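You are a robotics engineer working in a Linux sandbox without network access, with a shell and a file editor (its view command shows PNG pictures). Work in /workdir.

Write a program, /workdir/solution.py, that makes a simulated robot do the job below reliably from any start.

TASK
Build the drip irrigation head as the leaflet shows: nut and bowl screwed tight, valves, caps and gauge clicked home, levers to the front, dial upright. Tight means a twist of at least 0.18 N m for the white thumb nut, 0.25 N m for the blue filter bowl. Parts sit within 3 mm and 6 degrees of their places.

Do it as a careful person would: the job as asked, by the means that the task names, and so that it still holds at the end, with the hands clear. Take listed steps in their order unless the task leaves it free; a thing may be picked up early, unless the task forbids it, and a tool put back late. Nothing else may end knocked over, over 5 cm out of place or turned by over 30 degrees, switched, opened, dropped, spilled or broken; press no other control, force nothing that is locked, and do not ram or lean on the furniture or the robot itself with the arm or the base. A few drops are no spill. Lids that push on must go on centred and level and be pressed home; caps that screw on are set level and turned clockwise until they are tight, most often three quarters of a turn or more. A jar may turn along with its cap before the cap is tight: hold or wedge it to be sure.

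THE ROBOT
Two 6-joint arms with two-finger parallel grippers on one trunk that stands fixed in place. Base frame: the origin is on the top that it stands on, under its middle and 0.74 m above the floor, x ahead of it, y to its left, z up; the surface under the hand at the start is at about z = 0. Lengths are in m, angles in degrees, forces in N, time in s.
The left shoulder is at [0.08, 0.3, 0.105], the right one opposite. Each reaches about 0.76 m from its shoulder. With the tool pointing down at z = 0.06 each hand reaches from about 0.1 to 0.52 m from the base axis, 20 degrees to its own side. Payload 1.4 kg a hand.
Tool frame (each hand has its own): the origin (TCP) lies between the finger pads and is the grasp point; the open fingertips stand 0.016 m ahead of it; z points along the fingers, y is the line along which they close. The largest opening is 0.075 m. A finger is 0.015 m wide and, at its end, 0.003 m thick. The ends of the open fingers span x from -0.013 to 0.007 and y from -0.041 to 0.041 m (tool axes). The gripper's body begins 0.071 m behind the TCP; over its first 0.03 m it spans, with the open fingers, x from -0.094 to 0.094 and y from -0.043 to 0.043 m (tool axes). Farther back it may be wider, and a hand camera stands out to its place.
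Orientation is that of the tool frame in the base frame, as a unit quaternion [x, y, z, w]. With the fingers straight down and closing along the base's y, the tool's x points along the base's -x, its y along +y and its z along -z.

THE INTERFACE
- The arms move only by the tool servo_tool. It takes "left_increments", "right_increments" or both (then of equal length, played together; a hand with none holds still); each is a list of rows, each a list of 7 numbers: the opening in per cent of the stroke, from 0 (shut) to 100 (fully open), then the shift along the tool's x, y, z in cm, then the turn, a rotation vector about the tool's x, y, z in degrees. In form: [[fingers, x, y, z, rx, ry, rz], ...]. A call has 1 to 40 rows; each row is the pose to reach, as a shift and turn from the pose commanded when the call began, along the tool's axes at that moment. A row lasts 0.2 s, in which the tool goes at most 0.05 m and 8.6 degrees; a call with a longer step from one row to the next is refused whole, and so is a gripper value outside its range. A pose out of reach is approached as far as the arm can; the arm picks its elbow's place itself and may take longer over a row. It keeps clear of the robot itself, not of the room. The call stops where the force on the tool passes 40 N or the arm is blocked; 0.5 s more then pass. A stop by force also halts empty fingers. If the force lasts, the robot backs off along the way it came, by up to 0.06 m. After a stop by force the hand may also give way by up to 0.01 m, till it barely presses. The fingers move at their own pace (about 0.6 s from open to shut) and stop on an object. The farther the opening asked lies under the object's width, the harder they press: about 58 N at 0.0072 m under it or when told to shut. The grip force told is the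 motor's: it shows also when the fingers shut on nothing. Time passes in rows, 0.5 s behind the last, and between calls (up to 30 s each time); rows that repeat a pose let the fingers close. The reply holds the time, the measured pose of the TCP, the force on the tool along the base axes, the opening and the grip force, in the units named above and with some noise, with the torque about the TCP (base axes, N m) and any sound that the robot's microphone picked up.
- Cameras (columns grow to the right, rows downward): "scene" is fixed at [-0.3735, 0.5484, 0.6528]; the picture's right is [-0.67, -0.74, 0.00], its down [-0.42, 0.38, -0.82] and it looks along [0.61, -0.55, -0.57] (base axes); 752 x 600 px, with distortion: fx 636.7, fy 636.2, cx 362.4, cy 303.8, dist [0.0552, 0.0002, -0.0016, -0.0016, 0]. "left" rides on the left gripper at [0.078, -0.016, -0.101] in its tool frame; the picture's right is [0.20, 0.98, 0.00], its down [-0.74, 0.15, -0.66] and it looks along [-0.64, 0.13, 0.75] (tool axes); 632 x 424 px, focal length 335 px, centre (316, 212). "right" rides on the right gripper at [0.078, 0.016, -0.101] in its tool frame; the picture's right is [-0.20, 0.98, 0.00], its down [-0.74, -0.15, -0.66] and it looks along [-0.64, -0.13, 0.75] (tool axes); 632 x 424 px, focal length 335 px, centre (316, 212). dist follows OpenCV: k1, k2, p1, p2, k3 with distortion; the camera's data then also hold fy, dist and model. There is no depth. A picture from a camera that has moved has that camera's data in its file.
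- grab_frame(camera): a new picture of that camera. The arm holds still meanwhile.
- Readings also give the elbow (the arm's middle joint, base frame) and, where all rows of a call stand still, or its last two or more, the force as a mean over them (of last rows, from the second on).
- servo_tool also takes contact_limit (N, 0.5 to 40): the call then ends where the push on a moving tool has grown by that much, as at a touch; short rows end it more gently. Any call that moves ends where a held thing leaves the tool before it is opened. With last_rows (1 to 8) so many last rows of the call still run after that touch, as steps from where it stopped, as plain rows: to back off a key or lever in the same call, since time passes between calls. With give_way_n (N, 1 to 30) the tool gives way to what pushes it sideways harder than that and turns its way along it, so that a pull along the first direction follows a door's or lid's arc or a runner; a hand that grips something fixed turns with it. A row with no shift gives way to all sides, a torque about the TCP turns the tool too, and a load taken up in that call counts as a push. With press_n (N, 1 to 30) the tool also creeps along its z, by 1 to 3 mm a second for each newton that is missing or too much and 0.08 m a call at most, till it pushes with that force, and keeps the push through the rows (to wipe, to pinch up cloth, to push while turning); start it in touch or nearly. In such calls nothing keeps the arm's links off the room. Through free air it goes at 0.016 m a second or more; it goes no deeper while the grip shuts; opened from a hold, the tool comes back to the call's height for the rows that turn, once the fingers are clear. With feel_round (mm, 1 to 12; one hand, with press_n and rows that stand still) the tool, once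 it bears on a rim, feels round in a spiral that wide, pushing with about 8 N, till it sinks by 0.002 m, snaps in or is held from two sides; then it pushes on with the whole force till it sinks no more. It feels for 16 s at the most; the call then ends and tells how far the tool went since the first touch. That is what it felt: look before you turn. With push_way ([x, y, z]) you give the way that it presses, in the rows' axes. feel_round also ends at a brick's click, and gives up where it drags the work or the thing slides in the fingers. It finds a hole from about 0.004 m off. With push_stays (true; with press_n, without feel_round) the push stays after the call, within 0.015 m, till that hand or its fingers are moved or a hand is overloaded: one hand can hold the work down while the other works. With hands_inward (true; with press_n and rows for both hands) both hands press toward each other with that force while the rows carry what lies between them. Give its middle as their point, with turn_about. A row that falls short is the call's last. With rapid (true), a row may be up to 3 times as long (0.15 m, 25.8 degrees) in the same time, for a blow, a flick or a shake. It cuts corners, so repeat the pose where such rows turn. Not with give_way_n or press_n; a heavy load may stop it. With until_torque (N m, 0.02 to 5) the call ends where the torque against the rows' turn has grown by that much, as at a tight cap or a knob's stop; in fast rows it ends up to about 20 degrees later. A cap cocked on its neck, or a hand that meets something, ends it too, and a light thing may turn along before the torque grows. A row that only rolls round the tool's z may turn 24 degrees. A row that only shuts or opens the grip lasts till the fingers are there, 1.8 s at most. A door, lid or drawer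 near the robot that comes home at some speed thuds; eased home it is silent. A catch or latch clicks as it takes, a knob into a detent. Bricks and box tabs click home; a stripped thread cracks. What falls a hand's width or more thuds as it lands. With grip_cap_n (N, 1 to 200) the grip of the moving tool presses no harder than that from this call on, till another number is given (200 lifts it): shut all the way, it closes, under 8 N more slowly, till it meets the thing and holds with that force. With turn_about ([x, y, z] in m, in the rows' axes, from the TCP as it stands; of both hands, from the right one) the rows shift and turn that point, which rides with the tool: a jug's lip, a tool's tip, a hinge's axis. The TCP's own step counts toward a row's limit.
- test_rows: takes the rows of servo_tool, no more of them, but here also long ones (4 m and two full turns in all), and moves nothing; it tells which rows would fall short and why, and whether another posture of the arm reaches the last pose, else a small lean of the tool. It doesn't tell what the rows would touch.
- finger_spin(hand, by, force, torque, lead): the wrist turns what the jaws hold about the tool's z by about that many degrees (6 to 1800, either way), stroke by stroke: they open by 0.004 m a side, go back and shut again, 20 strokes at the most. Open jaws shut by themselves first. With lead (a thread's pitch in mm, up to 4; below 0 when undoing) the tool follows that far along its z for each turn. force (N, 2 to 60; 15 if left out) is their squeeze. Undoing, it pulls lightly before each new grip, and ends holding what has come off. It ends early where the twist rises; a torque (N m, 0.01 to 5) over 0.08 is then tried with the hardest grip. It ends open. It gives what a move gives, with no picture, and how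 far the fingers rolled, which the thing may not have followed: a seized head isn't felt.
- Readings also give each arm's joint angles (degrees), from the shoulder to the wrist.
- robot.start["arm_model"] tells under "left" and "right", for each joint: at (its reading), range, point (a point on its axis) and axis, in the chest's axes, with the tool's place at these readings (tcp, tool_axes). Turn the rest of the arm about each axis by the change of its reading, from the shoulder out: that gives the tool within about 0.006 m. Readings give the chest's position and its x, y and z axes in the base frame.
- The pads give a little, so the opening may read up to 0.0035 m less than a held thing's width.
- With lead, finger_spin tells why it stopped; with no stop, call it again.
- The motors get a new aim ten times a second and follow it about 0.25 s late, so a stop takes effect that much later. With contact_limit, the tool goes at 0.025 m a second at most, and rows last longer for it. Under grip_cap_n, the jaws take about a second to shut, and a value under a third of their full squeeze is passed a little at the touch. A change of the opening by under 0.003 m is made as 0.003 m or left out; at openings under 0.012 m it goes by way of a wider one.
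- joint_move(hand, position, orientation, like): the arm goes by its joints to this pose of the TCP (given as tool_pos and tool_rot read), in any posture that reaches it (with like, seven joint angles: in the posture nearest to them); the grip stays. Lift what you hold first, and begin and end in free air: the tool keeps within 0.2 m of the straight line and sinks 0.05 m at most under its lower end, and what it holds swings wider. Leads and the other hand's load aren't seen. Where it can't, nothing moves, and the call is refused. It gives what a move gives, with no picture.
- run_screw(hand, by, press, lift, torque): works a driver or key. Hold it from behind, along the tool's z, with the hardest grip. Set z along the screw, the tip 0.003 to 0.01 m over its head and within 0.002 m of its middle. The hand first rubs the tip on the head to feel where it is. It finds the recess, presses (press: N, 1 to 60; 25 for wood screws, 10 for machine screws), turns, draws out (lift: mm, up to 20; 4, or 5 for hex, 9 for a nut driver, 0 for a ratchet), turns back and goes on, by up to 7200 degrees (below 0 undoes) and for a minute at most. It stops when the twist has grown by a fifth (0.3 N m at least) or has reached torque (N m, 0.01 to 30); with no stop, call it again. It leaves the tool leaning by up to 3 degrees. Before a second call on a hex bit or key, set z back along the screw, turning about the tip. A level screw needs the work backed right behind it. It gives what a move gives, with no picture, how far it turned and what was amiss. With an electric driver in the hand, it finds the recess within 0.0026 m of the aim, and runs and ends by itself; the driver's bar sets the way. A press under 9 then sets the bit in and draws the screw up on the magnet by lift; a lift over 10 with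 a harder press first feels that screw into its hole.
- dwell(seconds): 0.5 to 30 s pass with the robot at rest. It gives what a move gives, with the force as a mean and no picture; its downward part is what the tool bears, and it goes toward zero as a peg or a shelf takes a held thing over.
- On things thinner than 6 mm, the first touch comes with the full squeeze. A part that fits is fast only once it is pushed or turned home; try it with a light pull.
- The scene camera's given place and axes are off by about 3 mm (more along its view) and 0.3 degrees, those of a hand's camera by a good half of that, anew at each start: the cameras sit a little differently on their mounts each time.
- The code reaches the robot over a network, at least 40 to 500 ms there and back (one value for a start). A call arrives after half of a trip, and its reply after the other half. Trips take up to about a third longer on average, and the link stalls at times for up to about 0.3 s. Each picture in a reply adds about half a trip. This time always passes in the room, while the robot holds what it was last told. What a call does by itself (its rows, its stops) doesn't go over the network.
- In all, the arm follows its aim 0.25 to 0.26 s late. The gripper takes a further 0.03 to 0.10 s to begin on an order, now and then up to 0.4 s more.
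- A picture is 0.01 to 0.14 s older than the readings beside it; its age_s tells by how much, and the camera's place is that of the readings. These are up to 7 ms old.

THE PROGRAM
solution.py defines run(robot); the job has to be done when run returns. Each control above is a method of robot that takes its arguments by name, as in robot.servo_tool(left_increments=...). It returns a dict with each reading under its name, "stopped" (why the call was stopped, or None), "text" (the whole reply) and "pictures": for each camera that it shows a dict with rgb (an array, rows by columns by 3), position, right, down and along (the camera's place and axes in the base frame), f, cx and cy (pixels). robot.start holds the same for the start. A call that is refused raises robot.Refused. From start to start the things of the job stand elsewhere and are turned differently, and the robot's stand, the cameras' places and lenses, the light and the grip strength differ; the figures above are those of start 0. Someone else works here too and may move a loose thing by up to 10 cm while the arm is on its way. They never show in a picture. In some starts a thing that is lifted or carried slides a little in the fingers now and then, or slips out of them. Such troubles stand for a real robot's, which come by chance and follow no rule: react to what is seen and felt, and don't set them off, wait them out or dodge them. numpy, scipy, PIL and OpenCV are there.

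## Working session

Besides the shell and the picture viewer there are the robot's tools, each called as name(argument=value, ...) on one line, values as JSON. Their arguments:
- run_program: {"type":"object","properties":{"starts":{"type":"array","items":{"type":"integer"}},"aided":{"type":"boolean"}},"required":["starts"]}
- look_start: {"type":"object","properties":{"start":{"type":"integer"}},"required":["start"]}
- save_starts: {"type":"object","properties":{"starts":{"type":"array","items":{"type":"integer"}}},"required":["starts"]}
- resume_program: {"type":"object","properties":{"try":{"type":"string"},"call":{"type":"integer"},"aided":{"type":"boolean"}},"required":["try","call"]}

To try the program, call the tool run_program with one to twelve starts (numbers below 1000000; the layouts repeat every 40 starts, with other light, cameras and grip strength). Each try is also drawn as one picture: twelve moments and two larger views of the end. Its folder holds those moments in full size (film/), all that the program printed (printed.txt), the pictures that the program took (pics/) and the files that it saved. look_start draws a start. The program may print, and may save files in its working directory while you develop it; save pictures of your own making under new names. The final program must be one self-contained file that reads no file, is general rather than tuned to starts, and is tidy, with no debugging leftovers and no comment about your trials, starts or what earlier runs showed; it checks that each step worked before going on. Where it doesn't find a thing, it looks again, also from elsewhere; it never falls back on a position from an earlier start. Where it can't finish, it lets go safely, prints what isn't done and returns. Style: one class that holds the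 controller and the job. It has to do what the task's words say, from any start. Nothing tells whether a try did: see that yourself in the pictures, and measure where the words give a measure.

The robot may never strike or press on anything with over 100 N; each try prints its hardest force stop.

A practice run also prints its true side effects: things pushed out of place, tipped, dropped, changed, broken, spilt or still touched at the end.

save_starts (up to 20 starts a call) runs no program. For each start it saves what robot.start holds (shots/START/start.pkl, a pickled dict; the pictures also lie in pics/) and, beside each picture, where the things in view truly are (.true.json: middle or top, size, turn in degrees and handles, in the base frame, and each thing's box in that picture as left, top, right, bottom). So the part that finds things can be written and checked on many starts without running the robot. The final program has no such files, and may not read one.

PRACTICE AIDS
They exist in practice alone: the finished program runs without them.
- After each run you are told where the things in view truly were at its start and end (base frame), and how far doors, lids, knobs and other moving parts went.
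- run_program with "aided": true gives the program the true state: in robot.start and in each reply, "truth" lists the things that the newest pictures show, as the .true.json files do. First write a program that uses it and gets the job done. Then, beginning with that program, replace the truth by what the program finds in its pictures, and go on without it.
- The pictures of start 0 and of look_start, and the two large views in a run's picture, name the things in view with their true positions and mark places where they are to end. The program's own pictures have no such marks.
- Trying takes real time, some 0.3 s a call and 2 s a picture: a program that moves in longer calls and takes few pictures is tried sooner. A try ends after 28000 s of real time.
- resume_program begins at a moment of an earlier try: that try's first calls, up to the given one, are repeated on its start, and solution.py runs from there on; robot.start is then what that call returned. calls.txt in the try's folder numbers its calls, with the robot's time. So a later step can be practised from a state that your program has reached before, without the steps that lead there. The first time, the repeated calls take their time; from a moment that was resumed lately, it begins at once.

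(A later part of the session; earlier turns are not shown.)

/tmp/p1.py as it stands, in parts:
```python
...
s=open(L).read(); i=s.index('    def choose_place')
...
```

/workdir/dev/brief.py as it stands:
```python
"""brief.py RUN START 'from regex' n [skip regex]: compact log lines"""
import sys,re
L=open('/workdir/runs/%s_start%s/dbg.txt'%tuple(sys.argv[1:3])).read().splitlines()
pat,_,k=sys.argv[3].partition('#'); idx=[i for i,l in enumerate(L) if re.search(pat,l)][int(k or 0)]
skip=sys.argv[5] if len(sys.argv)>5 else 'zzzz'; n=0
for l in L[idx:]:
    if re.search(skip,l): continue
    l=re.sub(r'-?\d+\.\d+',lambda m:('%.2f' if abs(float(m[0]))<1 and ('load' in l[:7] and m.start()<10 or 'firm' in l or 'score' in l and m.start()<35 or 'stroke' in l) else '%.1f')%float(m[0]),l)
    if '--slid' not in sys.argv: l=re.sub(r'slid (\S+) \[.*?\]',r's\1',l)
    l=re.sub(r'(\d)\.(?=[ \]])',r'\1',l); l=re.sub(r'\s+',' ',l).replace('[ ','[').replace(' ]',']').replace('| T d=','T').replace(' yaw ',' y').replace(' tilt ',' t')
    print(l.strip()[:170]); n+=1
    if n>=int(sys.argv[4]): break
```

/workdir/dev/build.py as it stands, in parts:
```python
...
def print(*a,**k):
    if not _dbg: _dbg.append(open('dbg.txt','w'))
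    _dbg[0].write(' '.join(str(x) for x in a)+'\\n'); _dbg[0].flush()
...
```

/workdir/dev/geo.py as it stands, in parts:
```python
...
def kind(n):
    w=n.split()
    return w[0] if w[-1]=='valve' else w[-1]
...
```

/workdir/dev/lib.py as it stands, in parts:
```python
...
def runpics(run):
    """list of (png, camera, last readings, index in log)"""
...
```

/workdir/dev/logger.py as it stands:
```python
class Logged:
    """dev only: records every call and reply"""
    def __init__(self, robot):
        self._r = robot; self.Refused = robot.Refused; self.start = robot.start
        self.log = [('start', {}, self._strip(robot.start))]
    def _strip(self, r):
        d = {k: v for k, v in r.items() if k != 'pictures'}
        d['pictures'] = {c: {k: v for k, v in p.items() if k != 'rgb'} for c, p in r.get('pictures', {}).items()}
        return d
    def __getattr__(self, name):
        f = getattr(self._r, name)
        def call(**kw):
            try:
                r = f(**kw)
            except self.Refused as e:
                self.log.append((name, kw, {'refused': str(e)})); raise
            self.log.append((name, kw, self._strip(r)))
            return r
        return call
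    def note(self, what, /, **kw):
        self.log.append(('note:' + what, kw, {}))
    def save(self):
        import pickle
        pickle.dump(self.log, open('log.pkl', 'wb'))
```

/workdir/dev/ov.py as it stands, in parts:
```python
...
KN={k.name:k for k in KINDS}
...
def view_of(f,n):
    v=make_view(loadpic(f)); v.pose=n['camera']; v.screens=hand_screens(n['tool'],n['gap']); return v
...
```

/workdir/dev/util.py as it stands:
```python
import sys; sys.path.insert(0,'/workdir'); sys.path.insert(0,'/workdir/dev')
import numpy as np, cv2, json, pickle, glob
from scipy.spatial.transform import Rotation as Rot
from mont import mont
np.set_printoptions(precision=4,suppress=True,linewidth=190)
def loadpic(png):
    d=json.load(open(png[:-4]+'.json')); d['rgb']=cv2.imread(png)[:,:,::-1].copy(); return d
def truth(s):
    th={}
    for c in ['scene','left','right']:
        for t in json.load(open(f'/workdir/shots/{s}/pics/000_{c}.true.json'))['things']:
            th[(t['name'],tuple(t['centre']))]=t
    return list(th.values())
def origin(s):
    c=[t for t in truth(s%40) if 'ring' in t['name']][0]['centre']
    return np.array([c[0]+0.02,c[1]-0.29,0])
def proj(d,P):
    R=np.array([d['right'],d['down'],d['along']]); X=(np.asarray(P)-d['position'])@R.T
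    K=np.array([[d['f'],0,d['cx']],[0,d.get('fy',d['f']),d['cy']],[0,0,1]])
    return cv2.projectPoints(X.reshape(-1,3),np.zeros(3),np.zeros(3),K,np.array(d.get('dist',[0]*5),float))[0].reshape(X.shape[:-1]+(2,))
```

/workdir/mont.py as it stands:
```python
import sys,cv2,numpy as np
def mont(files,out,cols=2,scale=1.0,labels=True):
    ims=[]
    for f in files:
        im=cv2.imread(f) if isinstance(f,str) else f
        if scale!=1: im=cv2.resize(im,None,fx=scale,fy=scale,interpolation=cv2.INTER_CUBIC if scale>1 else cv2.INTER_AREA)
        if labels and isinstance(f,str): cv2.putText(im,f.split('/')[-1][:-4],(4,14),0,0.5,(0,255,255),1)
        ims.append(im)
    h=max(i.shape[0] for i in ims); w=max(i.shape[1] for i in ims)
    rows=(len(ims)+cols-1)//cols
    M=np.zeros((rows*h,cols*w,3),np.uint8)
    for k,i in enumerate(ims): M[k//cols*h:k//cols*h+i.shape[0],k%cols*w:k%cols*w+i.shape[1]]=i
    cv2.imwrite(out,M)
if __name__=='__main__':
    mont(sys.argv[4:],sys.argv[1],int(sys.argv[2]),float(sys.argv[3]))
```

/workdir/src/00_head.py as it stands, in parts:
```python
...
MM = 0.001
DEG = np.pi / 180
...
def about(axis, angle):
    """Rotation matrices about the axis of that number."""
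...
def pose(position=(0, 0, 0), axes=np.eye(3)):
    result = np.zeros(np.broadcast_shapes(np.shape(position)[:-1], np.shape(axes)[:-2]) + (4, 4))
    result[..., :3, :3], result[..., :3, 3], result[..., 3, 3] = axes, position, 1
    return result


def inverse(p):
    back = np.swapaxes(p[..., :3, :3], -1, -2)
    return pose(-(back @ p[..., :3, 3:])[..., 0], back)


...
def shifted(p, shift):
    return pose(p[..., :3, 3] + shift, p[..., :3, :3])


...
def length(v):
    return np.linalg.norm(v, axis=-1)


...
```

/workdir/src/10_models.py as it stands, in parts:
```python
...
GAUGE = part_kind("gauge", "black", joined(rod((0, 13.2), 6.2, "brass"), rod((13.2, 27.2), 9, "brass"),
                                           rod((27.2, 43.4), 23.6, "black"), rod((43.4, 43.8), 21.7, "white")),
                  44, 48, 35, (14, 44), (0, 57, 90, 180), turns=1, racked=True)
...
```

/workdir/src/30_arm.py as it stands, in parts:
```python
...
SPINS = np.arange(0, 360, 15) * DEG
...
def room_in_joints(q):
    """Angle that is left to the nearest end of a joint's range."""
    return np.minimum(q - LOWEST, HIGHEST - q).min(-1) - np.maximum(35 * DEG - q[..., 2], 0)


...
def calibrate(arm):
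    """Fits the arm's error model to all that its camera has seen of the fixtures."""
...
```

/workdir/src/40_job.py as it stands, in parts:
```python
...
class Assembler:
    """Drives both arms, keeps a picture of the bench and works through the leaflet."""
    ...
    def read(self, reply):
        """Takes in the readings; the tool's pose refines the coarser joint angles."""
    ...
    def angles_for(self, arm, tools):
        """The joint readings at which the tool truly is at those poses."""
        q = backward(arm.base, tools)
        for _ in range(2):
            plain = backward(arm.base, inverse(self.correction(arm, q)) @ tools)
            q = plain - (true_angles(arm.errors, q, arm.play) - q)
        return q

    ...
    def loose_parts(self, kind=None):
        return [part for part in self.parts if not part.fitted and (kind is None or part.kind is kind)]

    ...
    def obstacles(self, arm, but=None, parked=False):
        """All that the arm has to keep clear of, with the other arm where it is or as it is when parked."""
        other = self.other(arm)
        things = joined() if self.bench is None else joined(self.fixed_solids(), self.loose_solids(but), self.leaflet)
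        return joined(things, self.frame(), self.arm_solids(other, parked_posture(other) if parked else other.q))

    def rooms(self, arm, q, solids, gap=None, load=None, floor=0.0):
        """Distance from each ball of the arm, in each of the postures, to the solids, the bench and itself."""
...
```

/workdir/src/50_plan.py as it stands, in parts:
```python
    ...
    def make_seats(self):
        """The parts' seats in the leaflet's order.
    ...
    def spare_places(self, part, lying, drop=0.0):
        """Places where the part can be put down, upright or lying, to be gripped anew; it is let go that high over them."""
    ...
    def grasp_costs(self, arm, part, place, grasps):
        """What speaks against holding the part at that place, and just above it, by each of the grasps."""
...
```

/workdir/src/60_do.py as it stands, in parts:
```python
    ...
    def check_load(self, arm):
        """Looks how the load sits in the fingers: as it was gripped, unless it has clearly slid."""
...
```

```bash
cd /workdir && cat src/26_parts.py; cat dev/ov.py
```

```text
# How things look against the bench: their range of brightness, two hue parts, and the spread of these.
TINTS = np.array([[-0.55, 0.1, 0, 0, 0.07], [0.16, 1, -0.05, -0.16, 0.07], [-3, -0.6, -0.07, -0.21, 0.11],
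                  [-1.4, -0.05, 0.23, 0.35, 0.09], [-2, -0.25, 1.0, 0.45, 0.22], [-1.5, -0.15, 0.63, 1.05, 0.15],
                  [-1.7, 0, 0.2, 1.1, 0.25], [-2, -0.25, -0.88, 0, 0.24], [-1.8, -0.2, -0.52, -0.98, 0.28]], np.float32)
PLAIN, WHITE = range(2)


def misfits(tint):
    """How unlike each of the tints a colour code is."""
    low, high, first, second, width = TINTS.T.reshape((5, -1) + (1,) * (tint.ndim - 1))
    beyond = np.maximum(low - tint[..., 0], 0) + np.maximum(tint[..., 0] - high, 0)
    return (beyond / 0.06) ** 2 + ((tint[..., 1] - first) ** 2 + (tint[..., 2] - second) ** 2) / width ** 2


def tint_of(colour):
    return misfits(colour_code(np.log((np.asarray(colour) + 12.0) / np.add(COLOURS["bench"], 12)))).argmin(0)


def enlarged(view, values, stride):
    small = values.reshape(tuple(-(-view.size[::-1] // stride)) + values.shape[1:]).astype(np.float32)
    return cv2.warpAffine(small, np.eye(2, 3) * stride, tuple(view.size), borderMode=cv2.BORDER_REPLICATE)


def grown(mask, radius):
    return cv2.dilate(np.uint8(mask), cv2.getStructuringElement(cv2.MORPH_ELLIPSE, (2 * radius + 1,) * 2)) > 0


def weigh_colours(view, bench, known, unknown):
    """Notes, for each tint and pixel, how much better it explains the picture than the bench and the known solids.

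    The looks of the unknown solids, and of all beyond the bench, say nothing.
    """
    eye, ways = view.pose[:3, 3], rays(view, pixel_grid(view, 3))
    solids = joined(known, unknown)
    depth, which, colour = cast(solids, eye, ways)
    spots = apply(inverse(bench), eye + depth[:, None] * ways)[:, :2]
    strange = (which >= len(known)) | ((spots < BENCH_TOP[0]) | (spots > BENCH_TOP[1])).any(1) | (depth > 0.75)
    hand = grown(enlarged(view, np.isfinite(screen_depth(view, ways)), 3) > 0.2, 2)
    strange = grown(enlarged(view, strange, 3) > 0.2, 4)
    code = colour_code(np.log(view.image + 12))
    bare = (enlarged(view, which < 0, 3) > 0.9) & ~strange & ~hand
    typical = np.median(code[bare], 0) if bare.sum() > 500 else np.float32([5.0, 0.14, 0.32])
    bare &= (np.abs(code - typical - [-0.16, 0, 0]) < [0.36, 0.1, 0.13]).all(-1)
    sums = cv2.blur(np.float32(np.dstack([code - typical, np.ones(bare.shape)]) * bare[..., None]), (61, 61))
    sums = cv2.blur(sums, (61, 61))
    view.tint = code - typical - sums[..., :3] / (sums[..., 3:] + 0.02)
    view.misfits = np.minimum(misfits(view.tint), 9)
    tints = np.where(which < 0, PLAIN, tint_of(colour))
    shiny = (which >= 0) & solids["shiny"][which]
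    explained = np.where(strange, np.float32(4), np.float32(9))
    for tint, misfit in enumerate(view.misfits):
        shown = grown(enlarged(view, (tints == tint) | shiny & (tint <= WHITE), 3) > 0.2, 2)
        explained = np.where(shown & ~strange, np.minimum(explained, misfit), explained)
    view.gains = np.clip((explained - view.misfits) / 5, -1, 1) * ~hand
    view.unexplained = ~strange


def silhouette(view, shape, others, count=26):
    """Pixels at which the shape shows, with their tints, the area of each and the share that is not hidden."""
    eye, middle = view.pose[:3, 3], shape["centre"].mean(0)
    radius = (length(shape["centre"] - middle) + length(shape["half"][:, 1:])).max()
    corners = project(view, middle + radius * np.vstack([view.pose[:3, :3].T, -view.pose[:3, :3].T]))
    low, high = corners.min(0), corners.max(0)
    pixels = lattice(*np.linspace(low - 0.08 * (high - low), high + 0.08 * (high - low), count).T)
    ways = rays(view, pixels)
    depth, which, colour = cast(shape, eye, ways)
    pixels, ways, depth, colour = (values[which >= 0] for values in (pixels, ways, depth, colour))
    open_ = inside(view, pixels, 0) & np.isinf(screen_depth(view, ways))
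    shown = open_ & (cast(others, eye, ways)[0] > depth - 0.002)
    tints = tint_of(colour)
    return SimpleNamespace(pixels=pixels[shown], tints=tints[shown], area=np.prod(1.16 * (high - low) / (count - 1)),
                           share=shown.sum() / max(len(shown), 1), whole=open_.sum() / max(len(shown), 1))


def gain_of(view, outline, shifts=np.zeros((1, 2))):
    """The area, in pixels, that a silhouette explains at each of the shifts."""
    counted = outline.tints != PLAIN
    x, y = np.moveaxis(np.rint(outline.pixels[counted, None] + shifts).astype(int), -1, 0)
    within = (x >= 0) & (y >= 0) & (x < view.size[0]) & (y < view.size[1])
    return (view.gains[outline.tints[counted, None], y * within, x * within] * within).sum(0) * outline.area


def bare_share(view, outline):
    """The share of a silhouette in which the bench shows instead."""
    x, y = np.rint(outline.pixels[outline.tints != PLAIN]).astype(int).T
    return np.mean(view.misfits[PLAIN, y, x] < 3) if len(x) else 0.0


def resting_doubt(kind, p, reach):
    """How a part that rests at that pose may lie otherwise, as the covariance of a twist about its foot."""
    upright = abs(p[2, 2]) > 0.95
    spin = 0.01 if kind.turns == 0 or kind is GAUGE else 15
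    doubt = spread([reach, reach, 0.6 * MM], np.array([0.3, 0.3, 0.01] if upright else [1.5, 1.5, 10]) * DEG)
    doubt[3:, 3:] += np.outer(p[:3, 2], p[:3, 2]) * (spin * DEG) ** 2
    if p[2, 3] > 0.004 and upright and p[2, 2] > 0:
        doubt[3:5, 3:5] += np.eye(2) * (2.5 * DEG) ** 2
    if kind is RING and p[2, 2] < 0.99:
        doubt += spread([0, 0, 2 * MM], [4 * DEG, 4 * DEG, 0])
    return spread_at(doubt, pose(apply(p, kind.middle)), p[:3, 3])


def read_dial(view, p):
    """The gauge's pose, turned so that it agrees with the dial's needle and figures; None if they don't show."""
    angles = np.arange(0, 360, 3) * DEG
    points = apply(p, np.arange(5, 14)[:, None, None] * MM * heading(angles) + 0.0438 * Z)
    rim = points[-1, ::5]
    if unit(view.pose[:3, 3] - rim[0]) @ p[:3, 2] < 0.4 or not in_sight(view, rim, joined()).all():
        return None
    darkness = -np.log(sample(view.image, project(view, points))[..., 1] + 12)
    darkness -= np.mean([np.roll(darkness, k, 1) for k in range(-7, 8)], 0)
    needle, figures = darkness[:4].mean(0), darkness[6:].mean(0)
    best = needle.argmax()
    if needle[best] < 0.01 + 1.8 * needle[np.abs(wrap(angles - angles[best])) > 25 * DEG].max():
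        return None
    rough = angles[best] - 135 * DEG
    fine = np.angle(figures @ np.exp(8j * angles)) / 8
    return p @ pose(axes=about(2, rough + wrap(fine - rough, 45 * DEG)))


def read_barbs(view, p):
    """The head's pose, turned so that its barbs lie where the picture is darkest; None if that is unclear."""
    if unit(view.pose[:3, 3] - p[:3, 3]) @ p[:3, 2] < 0.5:
        return None
    angles = np.arange(0, 360, 1.5) * DEG
    radius, height = lattice([6.8, 7.8, 8.8], [22.5, 24.5, 26.5, 28.5, 30.5]).T[:, :, None, None] * MM
    points = apply(p, radius * heading(angles + 45 * DEG) + height * Z)
    darkness = -np.log(sample(view.image, project(view, points)).mean(2) + 12).reshape(-1, 60).mean(0)
    darkness = np.mean([np.roll(darkness, k) for k in range(-5, 6)], 0)
    best = angles[darkness.argmax()]
    lead = darkness.max() - darkness[np.abs(wrap(angles[:60] - best, 90 * DEG)) > 22 * DEG].max()
    view.lead = lead  # dev
    return p @ pose(axes=about(2, wrap(best, 90 * DEG))) if lead > 0.09 else None


def read_turn(view, kind, p):
    """The pose with the turn about the part's axis that the view shows, or None."""
    return read_dial(view, p) if kind is GAUGE else read_barbs(view, p) if kind is HEAD else p


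def turned_like(p, old):
    """The pose, turned about its own axis to lie nearest to the old one."""
    across = old[:3, 0] @ p[:3, :3]
    return p @ pose(axes=about(2, np.arctan2(across[1], across[0])))


def wrong_end(view, kind, p):
    """From 0 to 1: how clearly a cap or a head shows the camera its other end than the pose has it."""
    facing = unit(view.pose[:3, 3] - apply(p, kind.middle)) @ p[:3, 2]
    level = (kind.shape[1]["centre"][2] + kind.shape[1]["half"][2]) * (facing > 0)
    circles = [radius * heading(np.arange(12) * 30 * DEG) + level * Z for radius in (0.003, 0.0098)]
    middle, rim = (np.median(np.log(sample(view.image, project(view, apply(p, circle))) + 12)) for circle in circles)
    hollow = np.clip((rim - middle - 0.1) / 0.25, 0, 1)
    return abs(hollow - (facing < 0)) * min(abs(facing) / 0.25, 1)


def judge(view, kind, guess, others):
    """Fits a resting part near the guess, and tells how well its edges and its colours bear that out."""
    fit = fit_model(view, kind.shape, guess, resting_doubt(kind, guess, 4 * MM), others, 0, (4, 2.5, 2))
    fit.kind, fit.outline = kind, silhouette(view, placed(kind.shape, fit.pose), others, 40)
    fit.gain = gain_of(view, fit.outline)[0]
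    fit.cover = fit.gain / (fit.outline.area * max((fit.outline.tints != PLAIN).sum(), 1))
    fit.merit = fit.gain * (0.25 + fit.score)
    if kind is CAP or kind is HEAD:
        fit.merit *= (1 - 0.35 * wrong_end(view, kind, fit.pose)) * (0.9 if fit.pose[2, 2] < -0.5 else 1)
    fit.quality = fit.score * fit.outline.share ** 2 / length(fit.pose[:3, 3] - view.pose[:3, 3])
    return fit


def find_ring(view, guesses, others):
    """The best fit of the ring near any of the guesses."""
    doubt = spread(np.array([1.2, 1.2, 2]) * MM, np.array([4, 4, 0.01]) * DEG)
    rough = sorted((fit_model(view, RING.shape, guess, doubt, others, 0, (4,)) for guess in guesses), key=lambda fit: -fit.score)
    return max((fit_model(view, RING.shape, fit.pose, doubt, others, 0, (3, 2, 2)) for fit in rough[:6]), key=lambda fit: fit.score)


def guesses_at(view, kind, pixel, size, stations, others):
    """The likeliest poses of a part that shows at that pixel: at its stations, or resting on the bench."""
    trials = []
    scale = view.f / length(on_plane(view, pixel, 0.015) - view.pose[:3, 3])
    reach = 0.3 * max(kind.height, kind.width) * scale + 0.25 * size
    shifts = lattice(*[np.linspace(-reach, reach, 15)] * 2)
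    spins = np.arange(0, 360 / kind.turns, 20) * DEG if kind.turns and kind is not GAUGE else np.zeros(1)
    for rest in kind.rests:
        height = apply(rest, kind.middle)[2]
        found = []
        for yaw in spins if abs(rest[2, 2]) > 0.95 else np.arange(0, 360, 20) * DEG:
            p = pose(on_plane(view, pixel, height) * [1, 1, 0], about(2, yaw)) @ rest
            gains = gain_of(view, silhouette(view, placed(kind.shape, p), others[:0], 20), shifts)
            best = on_plane(view, pixel + shifts[gains.argmax()], height)
            found.append((gains.max(), pose(best * [1, 1, 0], about(2, yaw)) @ rest))
        trials += sorted(found, key=lambda trial: -trial[0])[:1 if abs(rest[2, 2]) > 0.95 else 3]
    for station in stations:
        if length(project(view, apply(station, kind.middle)) - pixel) < kind.height * scale + size:
            found = [station @ pose(axes=about(2, yaw)) for yaw in spins]
            gains = [gain_of(view, silhouette(view, placed(kind.shape, p), others), shifts / reach * 3).max() for p in found]
            trials.append((1.15 * max(gains), found[np.argmax(gains)]))
    return trials


def mark_explained(view, shape):
    """Takes the pixels that a part shows at out of the further search."""
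    outline = silhouette(view, shape, shape[:0], 60)
    mask = np.zeros(view.unexplained.shape, np.uint8)
    for x, y in np.rint(outline.pixels).astype(int):
        cv2.circle(mask, (x, y), 2 + int(np.sqrt(outline.area)), 1, -1)
    view.unexplained &= mask == 0
    view.gains[:, mask > 0] = np.minimum(view.gains[:, mask > 0], 0)


def find_parts(view, kinds, stations, others, wanted=lambda point: True):
    """Fits of the parts that explain the patches of colour which are still unexplained."""
    found = []
    for tint in dict.fromkeys(tint_of(COLOURS[kind.colour]) for kind in kinds):
        rivals = [kind for kind in kinds if tint_of(COLOURS[kind.colour]) == tint]
        tried = np.zeros(view.unexplained.shape, bool)
        for _ in range(14):
            patches = np.uint8((view.gains[tint] > 0.6) & (view.misfits[tint] < 4) & view.unexplained & ~tried)
            patches = cv2.morphologyEx(patches, cv2.MORPH_OPEN, np.ones((2, 2)))
            _, labels, stats, centres = cv2.connectedComponentsWithStats(patches)
            spots = on_plane(view, centres, 0.015)
            areas = stats[:, 4] * (length(spots - view.pose[:3, 3]) / view.f) ** 2
            areas *= [number > 0 and area > 6e-5 and wanted(spot) for number, (area, spot) in enumerate(zip(areas, spots))]
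            if not areas.any():
                break
            best = areas.argmax()
            trials = [(gain, kind, p) for kind in rivals
                      for gain, p in guesses_at(view, kind, centres[best], stats[best, 2:4].max(), stations(kind), others)]
            trials.sort(key=lambda trial: -trial[0])
            fits = [judge(view, kind, p, others) for gain, kind, p in trials[:6] if gain > 0.75 * trials[0][0] > 0]
            fit = max(fits, key=lambda fit: fit.merit, default=None)
            if fit is not None and hasattr(view, 'tried'): view.tried.append((fit, fits))  # dev
            if fit is not None and fit.score > 0.35 and fit.cover > 0.45 and fit.outline.share > 0.45 and fit.outline.whole > 0.62:
                found.append(fit)
                mark_explained(view, placed(fit.kind.shape, fit.pose))
                others = joined(others, placed(fit.kind.shape, fit.pose))
            else:
                tried |= labels == best
    return found
"""ov.py out cols scale RUN:pic[,pic..] ... : pictures with the model edges drawn (o) or plain"""
from lib import *
KN={k.name:k for k in KINDS}
def looks(run):
    run=sorted(glob.glob(f'/workdir/runs/{run}*'),key=len)[0]; pics,L=runpics(run); out={}
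    for f,c,r,i in pics:
        n=[x for x in L[i+1:i+3] if x[0]=='note:look']
        if n: out[int(os.path.basename(f).split('_')[0])]=(f,n[0][1],L[i][2],L[i+1:i+5])
    return out
def view_of(f,n):
    v=make_view(loadpic(f)); v.pose=n['camera']; v.screens=hand_screens(n['tool'],n['gap']); return v
if __name__=='__main__':
    out,cols,scale=sys.argv[1],int(sys.argv[2]),float(sys.argv[3]); ims=[]
    for a in sys.argv[4:]:
        run,ps=a.split(':'); Ls=looks(run)
        for p in ps.split(','):
            f,n,_,after=Ls[int(p.rstrip('o'))]; v=view_of(f,n)
            im=cv2.resize(np.clip(v.image*1.15,0,255).astype(np.uint8)[:,:,::-1],None,fx=scale,fy=scale,interpolation=cv2.INTER_CUBIC)
            if p.endswith('o'):
                S=joined(placed(FIXTURES,n['bench']),*[placed(KN[k].shape,P) for k,P,_ in n['parts'] if P is not None])
                if n.get('load'):
                    P=[x[1]['pose'] for x in after if x[0]=='note:load']; S=joined(S,placed(KN[n['load'][0]].shape,P[0] if P else n['tool']@n['load'][1]))
                im=draw(v,expected_edges(v,S),None,scale,im)
            cv2.putText(im,run+':'+p,(4,14),0,0.5,(0,255,255),1); ims.append(im)
    while len(ims)%cols: ims.append(0*ims[0])
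    cv2.imwrite(out,np.vstack([np.hstack(ims[k:k+cols]) for k in range(0,len(ims),cols)]))
```

```bash
cd /workdir/dev && cat > when.py <<'EOF'
"""when.py RUN t0 t1: picture numbers of the looks in that span"""
from ov import *
run=sorted(glob.glob(f'/workdir/runs/{sys.argv[1]}*'),key=len)[0]; pics,L=runpics(run); t0,t1=map(float,sys.argv[2:4]); out=[]
for f,c,r,i in pics:
    t=[x[2]['t'] for x in L[:i+1] if 't' in x[2]]
    if t and t0<=t[-1]<=t1:
        n=[x[1] for x in L[i+1:i+3] if x[0]=='note:look']
        out.append('%s%s@%.0f%s'%(int(os.path.basename(f).split('_')[0]),c[0] if isinstance(c,str) else '',t[-1],'*' if n and n[0]['load'] else ''))
print(' '.join(out))
EOF
export OMP_NUM_THREADS=1; python3 when.py 030_start100 1212 1430; python3 when.py 030_start118 820 860
```

```text
581l@1222 591l@1241* 598l@1254 610l@1278* 621l@1296 624l@1309 627l@1317 630l@1328 643l@1357* 654l@1378 661l@1396* 669l@1410 674l@1426 676l@1429
393l@824 395l@828 406l@847*
```

```bash
cd /workdir/dev && export OMP_NUM_THREADS=1; python3 ov.py /tmp/a.png 2 1.3 030_start100:621,624,669 030_start118:406o
```

```text
(no output)
```

View /tmp/a.png

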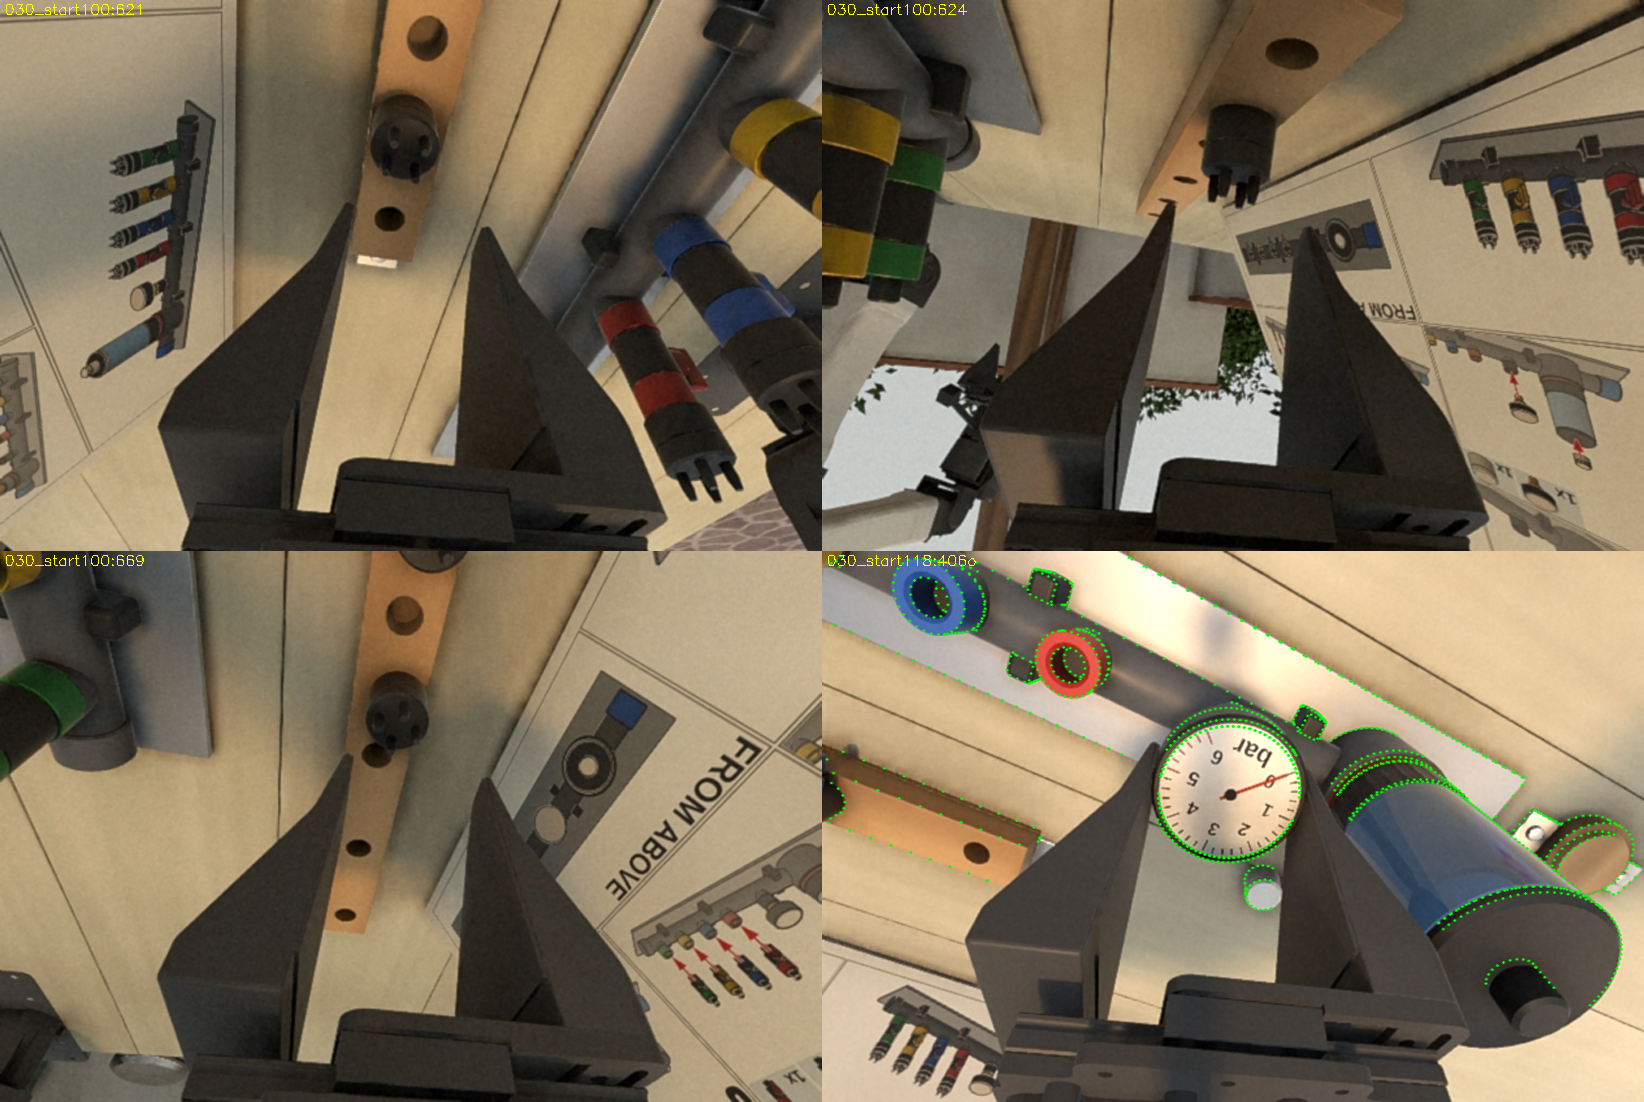

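```bash
cd /workdir/dev && cat lib.py plan_test.py; cat build.py; ls
```

```text
import sys,glob,os
sys.path.insert(0,'/workdir/dev')
from util import *
_src=''.join(open(_f).read() for _f in sorted(glob.glob('/workdir/src/[0-8]*.py')))
_all='/tmp/all_%d.py'%(hash(_src)%7 if 0 else 0); open(_all,'w').write(_src)
exec(compile(_src,_all,'exec'))
def draw(view,edges,match=None,scale=2,img=None,col=None):
    im=img if img is not None else cv2.resize(np.clip(view.image*1.15,0,255).astype(np.uint8)[:,:,::-1],None,fx=scale,fy=scale,interpolation=cv2.INTER_CUBIC)
    px=(project(view,edges.points)+0.5)*scale-0.5
    for k,p in enumerate(px):
        c=col or ((0,255,0) if match is None or match[k]>0.4 else (0,0,255))
        cv2.circle(im,(int(round(p[0]*16)),int(round(p[1]*16))),12,c,-1,cv2.LINE_AA,4)
    return im
def runlog(run):
    """yields (kind, kw, reply, png files) """
    L=pickle.load(open(run+'/log.pkl','rb'))
    return L
def runpics(run):
    """list of (png, camera, last readings, index in log)"""
    L=runlog(run); files=sorted(glob.glob(run+'/pics/*.png'),key=lambda f:int(os.path.basename(f).split('_')[0]))
    files=[f for f in files if not os.path.basename(f).startswith('000_')]
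    out=[];k=0;last=None
    for i,(n,kw,r) in enumerate(L):
        if 't' in r: last=r
        if n=='grab_frame':
            if k<len(files): out.append((files[k],kw['camera'],last,i))
            k+=1
    return out,L
"""offline: plans every step of a layout from the true start poses"""
from data import *
import time
class R:
    def note(self,*a,**k): pass
def tilt(p): return np.degrees(np.arccos(np.clip(p[2,2],-1,1)))
def setup(s):
    r=R(); r.start=pickle.load(open(f'/workdir/shots/{s}/start.pkl','rb')); A=Assembler(r); A.bench=pose(origin(s)); A.make_seats()
    lf=[t for t in truth(s) if 'leaflet' in t['name']]
    if lf:
        yaw=(lf[0]['yaw']+90)*DEG; A.leaflet=placed(LEAFLET,pose(np.array(lf[0]['centre'])*[1,1,0]-0.096*heading(yaw),about(2,yaw)))
    T=[]
    for t in truth(s):
        if kind_of(t) and not any(u['name']==t['name'] and length(np.array(u['centre'])-t['centre'])<0.012 for u in T): T.append(t)
    for t in T:
        k=kind_of(t); p=true_pose(t,k)
        if t['tilt']>20:
            rest=min(k.rests,key=lambda r:abs(tilt(r)-t['tilt'])); yaw=t['yaw']+(180 if k is HEAD else 90 if 'valve' in k.name else 0)
            p=pose(np.array(t['centre'])*[1,1,0],about(2,yaw*DEG))@rest
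        A.parts.append(SimpleNamespace(kind=k,pose=p,fitted=False,quality=2,turn_known=True))
    for arm in A.arms: arm.q=parked_posture(arm)
    return A
def simulate(A,s,verbose=False):
    out=[]
    for seat in A.seats:
        c=A.loose_parts(seat.kind); w=seat.kind.name.split()[0][:4]
        if not c:
            A.parts.append(SimpleNamespace(kind=seat.kind,pose=seat.pose,fitted=True)); seat.done=True; out.append(w+':?'); continue
        part=min(c,key=lambda p:A.plan(p,seat).cost) if len(c)>1 else c[0]; txt=''; c0=None
        for hop in range(5):
            pl=A.plan(part,seat); c0=pl.cost if c0 is None else c0
            if not np.isfinite(pl.cost): txt+='FAIL(t%.0f at %s)'%(tilt(part.pose),part.pose[:2,3].round(2)); break
            arm=pl.arm; A.busy=arm; part.grasp=inverse(pl.grasp); A.forget(part); arm.load=part
            place,target=(setattr(part,"plan",pl),A.choose_place(arm,False))[1]; arm.load=None; A.parts.append(part)
            txt+=arm.name[0].upper()+('' if place.final else 's' if place is seat.loose else 'r' if place.rims else 'b' if tilt(target)<5 else 'l')
            if verbose: print(w,arm.name,'lean %.0f -> %.0f'%(180-tilt(part.pose@pl.grasp),180-tilt(target@pl.grasp)),'cost %.1f'%pl.cost,target[:3,3].round(3))
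            part.pose=target
            if place.final: break
        if len(txt)>1 or c0>9: out.append('%s:%s(%.0f)'%(w,txt,c0))
        part.pose=seat.pose; part.fitted=True; seat.done=True
    return ' '.join(o for o in out if not o.endswith('?'))
if __name__=='__main__':
    for s in map(int,sys.argv[1:]):
        t=time.time(); A=setup(s); n=len(A.parts); print(s,n,simulate(A,s,len(sys.argv)==2),'%.0fs'%(time.time()-t),flush=True)
"""python3 dev/build.py [extra.py ...] -> dev build with logger;  python3 dev/build.py final -> clean build"""
import sys,glob
parts=[open(f).read() for f in sorted(glob.glob('/workdir/src/[0-8]*.py'))]
if sys.argv[1:]==['final']:
    s=''.join(parts)+open('/workdir/src/90_run.py').read()
    s=''.join(l for l in s.splitlines(True) if not l.rstrip().endswith('# dev'))
else:
    s=''.join(parts)+'\n\n'+open('/workdir/dev/logger.py').read()+'\n'+''.join(open(f).read() for f in sys.argv[1:])+'''
_dbg=[]
def print(*a,**k):
    if not _dbg: _dbg.append(open('dbg.txt','w'))
    _dbg[0].write(' '.join(str(x) for x in a)+'\\n'); _dbg[0].flush()
def run(robot):
    np.set_printoptions(precision=2,suppress=True,linewidth=200)
    robot=Logged(robot)
    try: go(robot)
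    finally: robot.save()
'''
compile(s,'solution.py','exec')
open('/workdir/solution.py','w').write(s)
D1.pkl
D2.pkl
an1.py
an2.py
an3.py
ba.py
ba2.py
base0.py
brief.py
build.py
calls.py
crop.py
data.py
det.py
detpic.py
e10.py
e11.py
e12.py
e13.py
e14.py
e15.py
e2.py
e3.py
e4.py
e5.py
e6.py
e7.py
e8.py
e9.py
geo.py
held.pkl
held.py
items1.pkl
lib.py
logger.py
mk0.sh
moved.py
names.py
old_tail.txt
ov.py
plan_test.py
raw.py
short.py
show.py
src_old
sum.py
t.py
util.py
when.py
x_common.py
x_dev.py
x_starts.py
```

```bash
cd /workdir/dev && cat logger.py util.py | head -80; ls ../runs/030_start118/pics | head -8
```

```text
class Logged:
    """dev only: records every call and reply"""
    def __init__(self, robot):
        self._r = robot; self.Refused = robot.Refused; self.start = robot.start
        self.log = [('start', {}, self._strip(robot.start))]
    def _strip(self, r):
        d = {k: v for k, v in r.items() if k != 'pictures'}
        d['pictures'] = {c: {k: v for k, v in p.items() if k != 'rgb'} for c, p in r.get('pictures', {}).items()}
        return d
    def __getattr__(self, name):
        f = getattr(self._r, name)
        def call(**kw):
            try:
                r = f(**kw)
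            except self.Refused as e:
                self.log.append((name, kw, {'refused': str(e)})); raise
            self.log.append((name, kw, self._strip(r)))
            return r
        return call
    def note(self, what, /, **kw):
        self.log.append(('note:' + what, kw, {}))
    def save(self):
        import pickle
        pickle.dump(self.log, open('log.pkl', 'wb'))
import sys; sys.path.insert(0,'/workdir'); sys.path.insert(0,'/workdir/dev')
import numpy as np, cv2, json, pickle, glob
from scipy.spatial.transform import Rotation as Rot
from mont import mont
np.set_printoptions(precision=4,suppress=True,linewidth=190)
def loadpic(png):
    d=json.load(open(png[:-4]+'.json')); d['rgb']=cv2.imread(png)[:,:,::-1].copy(); return d
def truth(s):
    th={}
    for c in ['scene','left','right']:
        for t in json.load(open(f'/workdir/shots/{s}/pics/000_{c}.true.json'))['things']:
            th[(t['name'],tuple(t['centre']))]=t
    return list(th.values())
def origin(s):
    c=[t for t in truth(s%40) if 'ring' in t['name']][0]['centre']
    return np.array([c[0]+0.02,c[1]-0.29,0])
def proj(d,P):
    R=np.array([d['right'],d['down'],d['along']]); X=(np.asarray(P)-d['position'])@R.T
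    K=np.array([[d['f'],0,d['cx']],[0,d.get('fy',d['f']),d['cy']],[0,0,1]])
    return cv2.projectPoints(X.reshape(-1,3),np.zeros(3),np.zeros(3),K,np.array(d.get('dist',[0]*5),float))[0].reshape(X.shape[:-1]+(2,))
000_left.json
000_left.png
000_right.json
000_right.png
000_scene.json
000_scene.png
006_scene.json
006_scene.png
```

```bash
cd /workdir/dev && cat > state.py <<'EOF'
"""restore(run,pic): an Assembler as it was at that look, and the view"""
from ov import *
class R:
    def note(self,*a,**k): pass
def restore(name,pic):
    run=sorted(glob.glob(f'/workdir/runs/{name}*'),key=len)[0]; pics,L=runpics(run)
    r=R(); r.start=dict(L[0][2]); r.start['pictures']={c:loadpic(f'{run}/pics/000_{c}.png') for c in ('scene','left','right')}
    A=Assembler(r); A.versus=lambda *a:''
    f,c,last,i=[p for p in pics if int(os.path.basename(p[0]).split('_')[0])==pic][0]
    j=[k for k in range(i+1,i+3) if L[k][0]=='note:look'][0]; n=L[j][1]
    A.read(last)
    for arm in A.arms:
        for x in L[:j+1]:
            if x[0]=='note:look' and x[1]['arm']==arm.name and x[1]['sighting'] is not None:
                arm.sightings.append(x[1]['sighting'])
                if len(arm.sightings)<8: calibrate(arm)
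        if arm.sightings: calibrate(arm); calibrate(arm)
        arm.aim=arm.q.copy()
    A.bench,A.leaflet=n['bench'],n['leaflet']; A.make_seats()
    A.parts=[SimpleNamespace(kind=KN[k],pose=P,fitted=ft,quality=2.0,turn_known=True) for k,P,ft in n['parts']]
    for p in A.parts:
        if p.fitted: min((s for s in A.seats if s.kind is p.kind and not s.done),key=lambda s:length(s.pose[:3,3]-p.pose[:3,3])).done=True
    arm=A.busy=[a for a in A.arms if a.name==n['arm']][0]; arm.q,arm.play=n['q'],n['play']
    if n['load']:
        arm.load=SimpleNamespace(kind=KN[n['load'][0]],grasp=n['load'][1],gripped=n['load'][1],turn_known=True,troubles=0,fitted=False,quality=2.0,gap=arm.gap)
    v=view_of(f,n); v.robot=n['robot']; v.anchored=n['anchored']; A.truth=L[i][2].get('truth')
    return A,arm,v
EOF
cat > /tmp/t1.py <<'EOF'
from state import *
A,arm,v=restore('030_start118',406)
A.look=lambda arm:v
A.check_load(arm)
load=arm.load
print(load.grasp)
grasps = pose(axes=about(2, SPINS)) @ inverse(load.grasp)
seat=[s for s in A.seats if s.kind is GAUGE][0]
print('lean',np.degrees(np.arccos(-(seat.final.pose@grasps)[0,2,2])),(seat.final.pose@grasps)[0,2,1])
print(A.grasp_costs(arm,load,seat.final,grasps))
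for pl in A.spare_places(load,False)+A.spare_places(load,True)[:3]: print(pl.pose[:3,3],A.grasp_costs(arm,load,pl,grasps).round(1))
print([(p.kind.name,p.pose[:3,3].round(3)) for p in A.loose_parts()])
EOF
export OMP_NUM_THREADS=1; PYTHONPATH=. python3 /tmp/t1.py
```

```text
Traceback (most recent call last):
  File "/tmp/t1.py", line 1, in <module>
    from state import *
  File "/workdir/dev/state.py", line 2, in <module>
    from ov import *
  File "/workdir/dev/ov.py", line 2, in <module>
    from lib import *
  File "/workdir/dev/lib.py", line 3, in <module>
    from util import *
  File "/workdir/dev/util.py", line 2, in <module>
    import numpy as np, cv2, json, pickle, glob
ModuleNotFoundError: No module named 'cv2'
```

```bash
cd /workdir/dev && export OMP_NUM_THREADS=1; cp /tmp/t1.py t.py; python3 t.py
```

```text
  load 0.84 2.5 [-0.3814 -0.4824 -0.7037  0.7971 -1.8245  0.2313] slid 0.84 [-0.4164 -0.4935 -0.7105  0.8111 -1.8761  0.2417] 
[[-0.9251 -0.2499  0.2858 -0.0109]
 [-0.2566  0.9664  0.0145 -0.0005]
 [-0.2799 -0.0599 -0.9582  0.0407]
 [ 0.      0.      0.      1.    ]]
lean 16.630587979238886 0.014483846197250851
[   inf    inf    inf    inf    inf    inf    inf    inf    inf    inf    inf 2.2618 2.1064 2.0587 2.2916    inf    inf    inf    inf    inf    inf    inf    inf    inf]
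[ 0.4007 -0.1146  0.008 ] [inf inf inf inf inf inf inf inf inf inf inf inf inf inf inf inf inf inf inf inf inf inf inf inf]
[0.3321 0.3152 0.0236] [inf inf inf inf inf inf inf inf inf inf inf inf inf inf inf inf inf inf inf inf inf inf inf inf]
[0.3351 0.3042 0.0236] [inf inf inf inf inf inf inf inf inf inf inf inf inf inf inf inf inf inf inf inf inf inf inf inf]
[0.3431 0.2962 0.0236] [inf inf inf inf inf inf inf inf inf inf inf inf inf inf inf inf inf inf inf inf inf inf inf inf]
[('blue valve', array([ 0.401, -0.194,  0.008])), ('head', array([ 0.19 , -0.376, -0.   ])), ('head', array([ 0.222, -0.329,  0.   ])), ('cap', array([0.357, 0.048, 0.   ])), ('red valve', array([ 0.401, -0.324,  0.008])), ('green valve', array([ 0.401, -0.259,  0.008])), ('head', array([ 0.148, -0.269,  0.013])), ('head', array([ 0.187, -0.444,  0.013])), ('yellow valve', array([ 0.401, -0.389,  0.008]))]
```

```bash
cd /workdir/dev && export OMP_NUM_THREADS=1; cat >> t.py <<'EOF'
tools=seat.final.pose@grasps[[0]]
for rise in (0,seat.final.rise):
    q=A.angles_for(arm,shifted(tools,rise*Z)); print(q/DEG, room_in_joints(q)/DEG)
    ro=A.rooms(arm,q,A.obstacles(arm,but=load,parked=True),0.06,floor=-0.001)[0]; k=ro.argsort()[:4]; print(k,ro[k]/MM)
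print(arm.q/DEG)
EOF
python3 t.py | tail -5; cd ..; python3 dev/brief.py 030 103 '== head#1' 75 'over rim|sunk|look left score 0.00|look right score 0.00'
```

```text
[[-45.4221  36.7645  68.0446  83.2995  14.7864 -59.8305]] [3.7005]
[35 33 27 29] [1.9055 5.6955 8.8544 9.7948]
[[-45.3797  36.8907  63.2958  87.9379  14.7783 -59.7871]] [-0.9379]
[35 33 27 29] [2.4591 5.746  8.8982 9.8245]
[-45.6871  32.8489  67.3309  84.0577  14.0153 -60.7853]
== head t 1075 cpu 36 wall 1485
seen head q 2.9 turn_known False T[0 1 -0] y90 t90 z 0
plan right 9.1 lean 32 change [-1.6 -1.7 -5.2 1.9 -0.2 -1.1]
at grasp [-0.8 -0.4 -0.8 0.7 0.3 -0.8] -0.1
load 0.66 1.8 [1.1 -0.1 -0.9 -0.2 0.5 -0.1] s0.7 T[1 -2 0] y120 t3 z 46
to spare [392.6 -255.3 21.3] lean 55
down [1.9 -1.2 0.9 -0.8 -0.6 0.1] 2.4 T[3 -2 1] y120 t1 z 22
seen head q 0.6 turn_known False T[3 -1 1] y120 t0 z 22
Trouble: the head is not where it was seen.
seen head q 3.6 turn_known False T[1 1 -0] y-18 t90 z 0
plan right 14.0 lean 6 change [1.0 -2.2 -0.7 -0.8 -1.1 -0.1]
at grasp [-1.1 0.1 -1.6 -0.1 0.3 -0.5] 0.0
look right score 0.77 n 53 reach 6 surprise 1.5 moved [0 0 0 0 0 0]
load 0.78 1.4 [0.5 -0.1 -0.6 -0.0 0.8 0.2] s0.8 T[2 -1 -1] y155 t92 z 26
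to spare [286.2 -366.0 12.6] lean 4
down [-0.3 -0.3 1.0 -0.2 -0.7 -0] 6.9 T[0 -1 0] y159 t92 z 0
look right score 0.76 n 52 reach 6 surprise 1.0 moved [-0 0 0 0 0 0]
seen head q 2.6 turn_known True T[2 -2 -0] y-113 t89 z -3
plan right 10.2 lean 47 change [-1.4 0.3 0.9 6.2 -1.3 1.9]
at grasp [-1.8 0.3 -1 -0.2 0.1 -0.2] 4.2
load 0.47 0.6 [0.3 0.1 -0.2 0.0 0.2 0.0] s0.7 T[-1 0 -2] y-107 t1 z 54
to spare [392.6 -255.3 21.3] lean 37
down [-0.8 3.6 31.5 13.2 4.7 -7.1] 20.7 T[2 3 1] y118 t1 z 22
down [3.2 14.3 31.7 8.1 -1.8 -2.0] 11.7 T[6 14 1] y119 t1 z 22
down [3.6 16.4 30.4 9.2 -1.6 -2.5] 17.1 T[7 17 1] y119 t0 z 22
Trouble: the head does not come down to its place.
look right score 0.57 n 25 reach 6 surprise 1.2 moved [0 0 0 0 0 0]
load 0.96 0.6 [-0.3 -0.1 0.3 -0.0 -0.3 -0.0] s1.0 T[0 -0 -2] y-104 t8 z 9
to spare [272.3 -358.0 0] lean 38
down [-1.2 1.1 3.6 -1.1 0.2 0.1] 5.6 T[-1 -0 2] y-105 t9 z -1
down [-1.2 -0.0 3.3 -0.1 0.3 0.2] 2.5 T[-1 -0 2] y-104 t8 z -1
down [-1.4 0.6 2.9 0.8 0.3 -0.4] 6.2 T[-1 -0 1] y-105 t7 z 0
look right score 0.80 n 49 reach 6 surprise 0.6 moved [0 0 0 0 0 0]
seen head q 4.3 turn_known True T[0 -0 -1] y-106 t0 z 0
plan right 0.8 lean 0 change [0.4 2.3 -0.8 0.0 -0.3 0.2]
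at grasp [-0.0 0.0 -1.3 -0.0 -0.0 -0.6] 0.4
load 0.67 0.5 [0.3 -0.1 -0.0 -0.1 0.1 0.1] s0.7 T[-0 -0 -0] y-92 t1 z 128
to final [263.1 -40.0 102] lean 0
load 0.65 0.5 [0.4 -0.0 -0.1 -0.0 0.1 0.0] s0.6 T[0 -1 -1] y-91 t1 z 115
! 1254.0 None snap [-1.2 -0.3 22.3]
pushed 28 [-1.2 -0.3 22.3] [262.1 -40.3 97.4] T[1 0 3] y-91 t1 z 100
== head t 1262 cpu 55 wall 1712
seen head q 3.5 turn_known False T[0 0 -0] y-16 t90 z 0
plan right 14.0 lean 4 change [-1.6 -0.7 -1.5 -0.1 1.9 1.3]
at grasp [-0.3 -0.3 -1.1 -0.1 -0.0 -0.1] 0.4
look right score 0.85 n 31 reach 6 surprise 0.4 moved [-0 0 0 0 0 0]
load 0.75 1.4 [0.5 -0.1 -0.2 0.1 1.1 -0.2] s0.7 T[1 0 -1] y100 t91 z 25
to spare [288.3 -358.0 12.6] lean 3
down [-1.5 -0.1 0.7 -0.3 -0.0 0.6] 8.3 T[-1 -0 0] y101 t91 z -2
Trouble: the right arm fell short.
Trouble: the right arm fell short.
seen head q 4.5 turn_known True T[1 -0 -1] y85 t89 z -2
plan right 12.5 lean 44 change [2.2 -3.4 2.5 6.7 -1.3 -1.5]
Trouble: the robot refused a move (it found no way there; nothing moved).
Trouble: the robot refused a move (it found no way there; nothing moved).
! 1313.4 stopped in row 4 (right hand): the force on the tool passed its limit at 40 N (the readings are from after the stop); the commanded pose is now the measured one 
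Trouble: the right arm was held up on its way.
Trouble: the right arm fell short.
Trouble: the right arm fell short.
GAVE UP head
== head t 1325 cpu 63 wall 1762
seen head q 3.8 turn_known True T[2 0 -0] y91 t90 z -3
plan right 9.2 lean 49 change [0.9 -0.8 -1.4 3.3 0.3 1.4]
at grasp [0.3 0.4 -0.6 -0.1 0.3 0.1] -0.2
load 0.57 0.8 [0.6 0.1 0.2 0.0 -0.1 0.0] s0.6 T[-0 0 -3] y-74 t2 z 45
to spare [392.6 -255.3 21.3] lean 40
down [-1.7 8.4 20.2 9.0 4.2 -4.6] 13.6 T[-1 6 21] y-73 t10 z 40
down [-0.7 8.8 22.5 6.2 0.2 -2.0] 8.4 T[-1 8 22] y-70 t6 z 41
down [-0.9 9.2 21.4 6.2 0.5 -2.0] 12.7 T[-1 8 22] y-71 t6 z 41
Trouble: the head does not come down to its place.
load 0.68 0.7 [0.5 0.1 0.1 0.0 -0.1 0.0] s0.7 T[-1 0 -3] y-98 t1 z 35
to spare [392.6 -255.3 21.3] lean 40
down [0.1 2.2 2.3 2.7 -0.1 -0.6] 8.6 T[0 2 2] y-99 t3 z 22
down [0.6 2.7 3.9 0.3 -0.6 0.4] -1.1 T[0 3 1] y-98 t0 z 22
down [1.4 3.0 2.0 2.1 -0.5 -0.0] 8.5 T[1 3 1] y-98 t2 z 22
```

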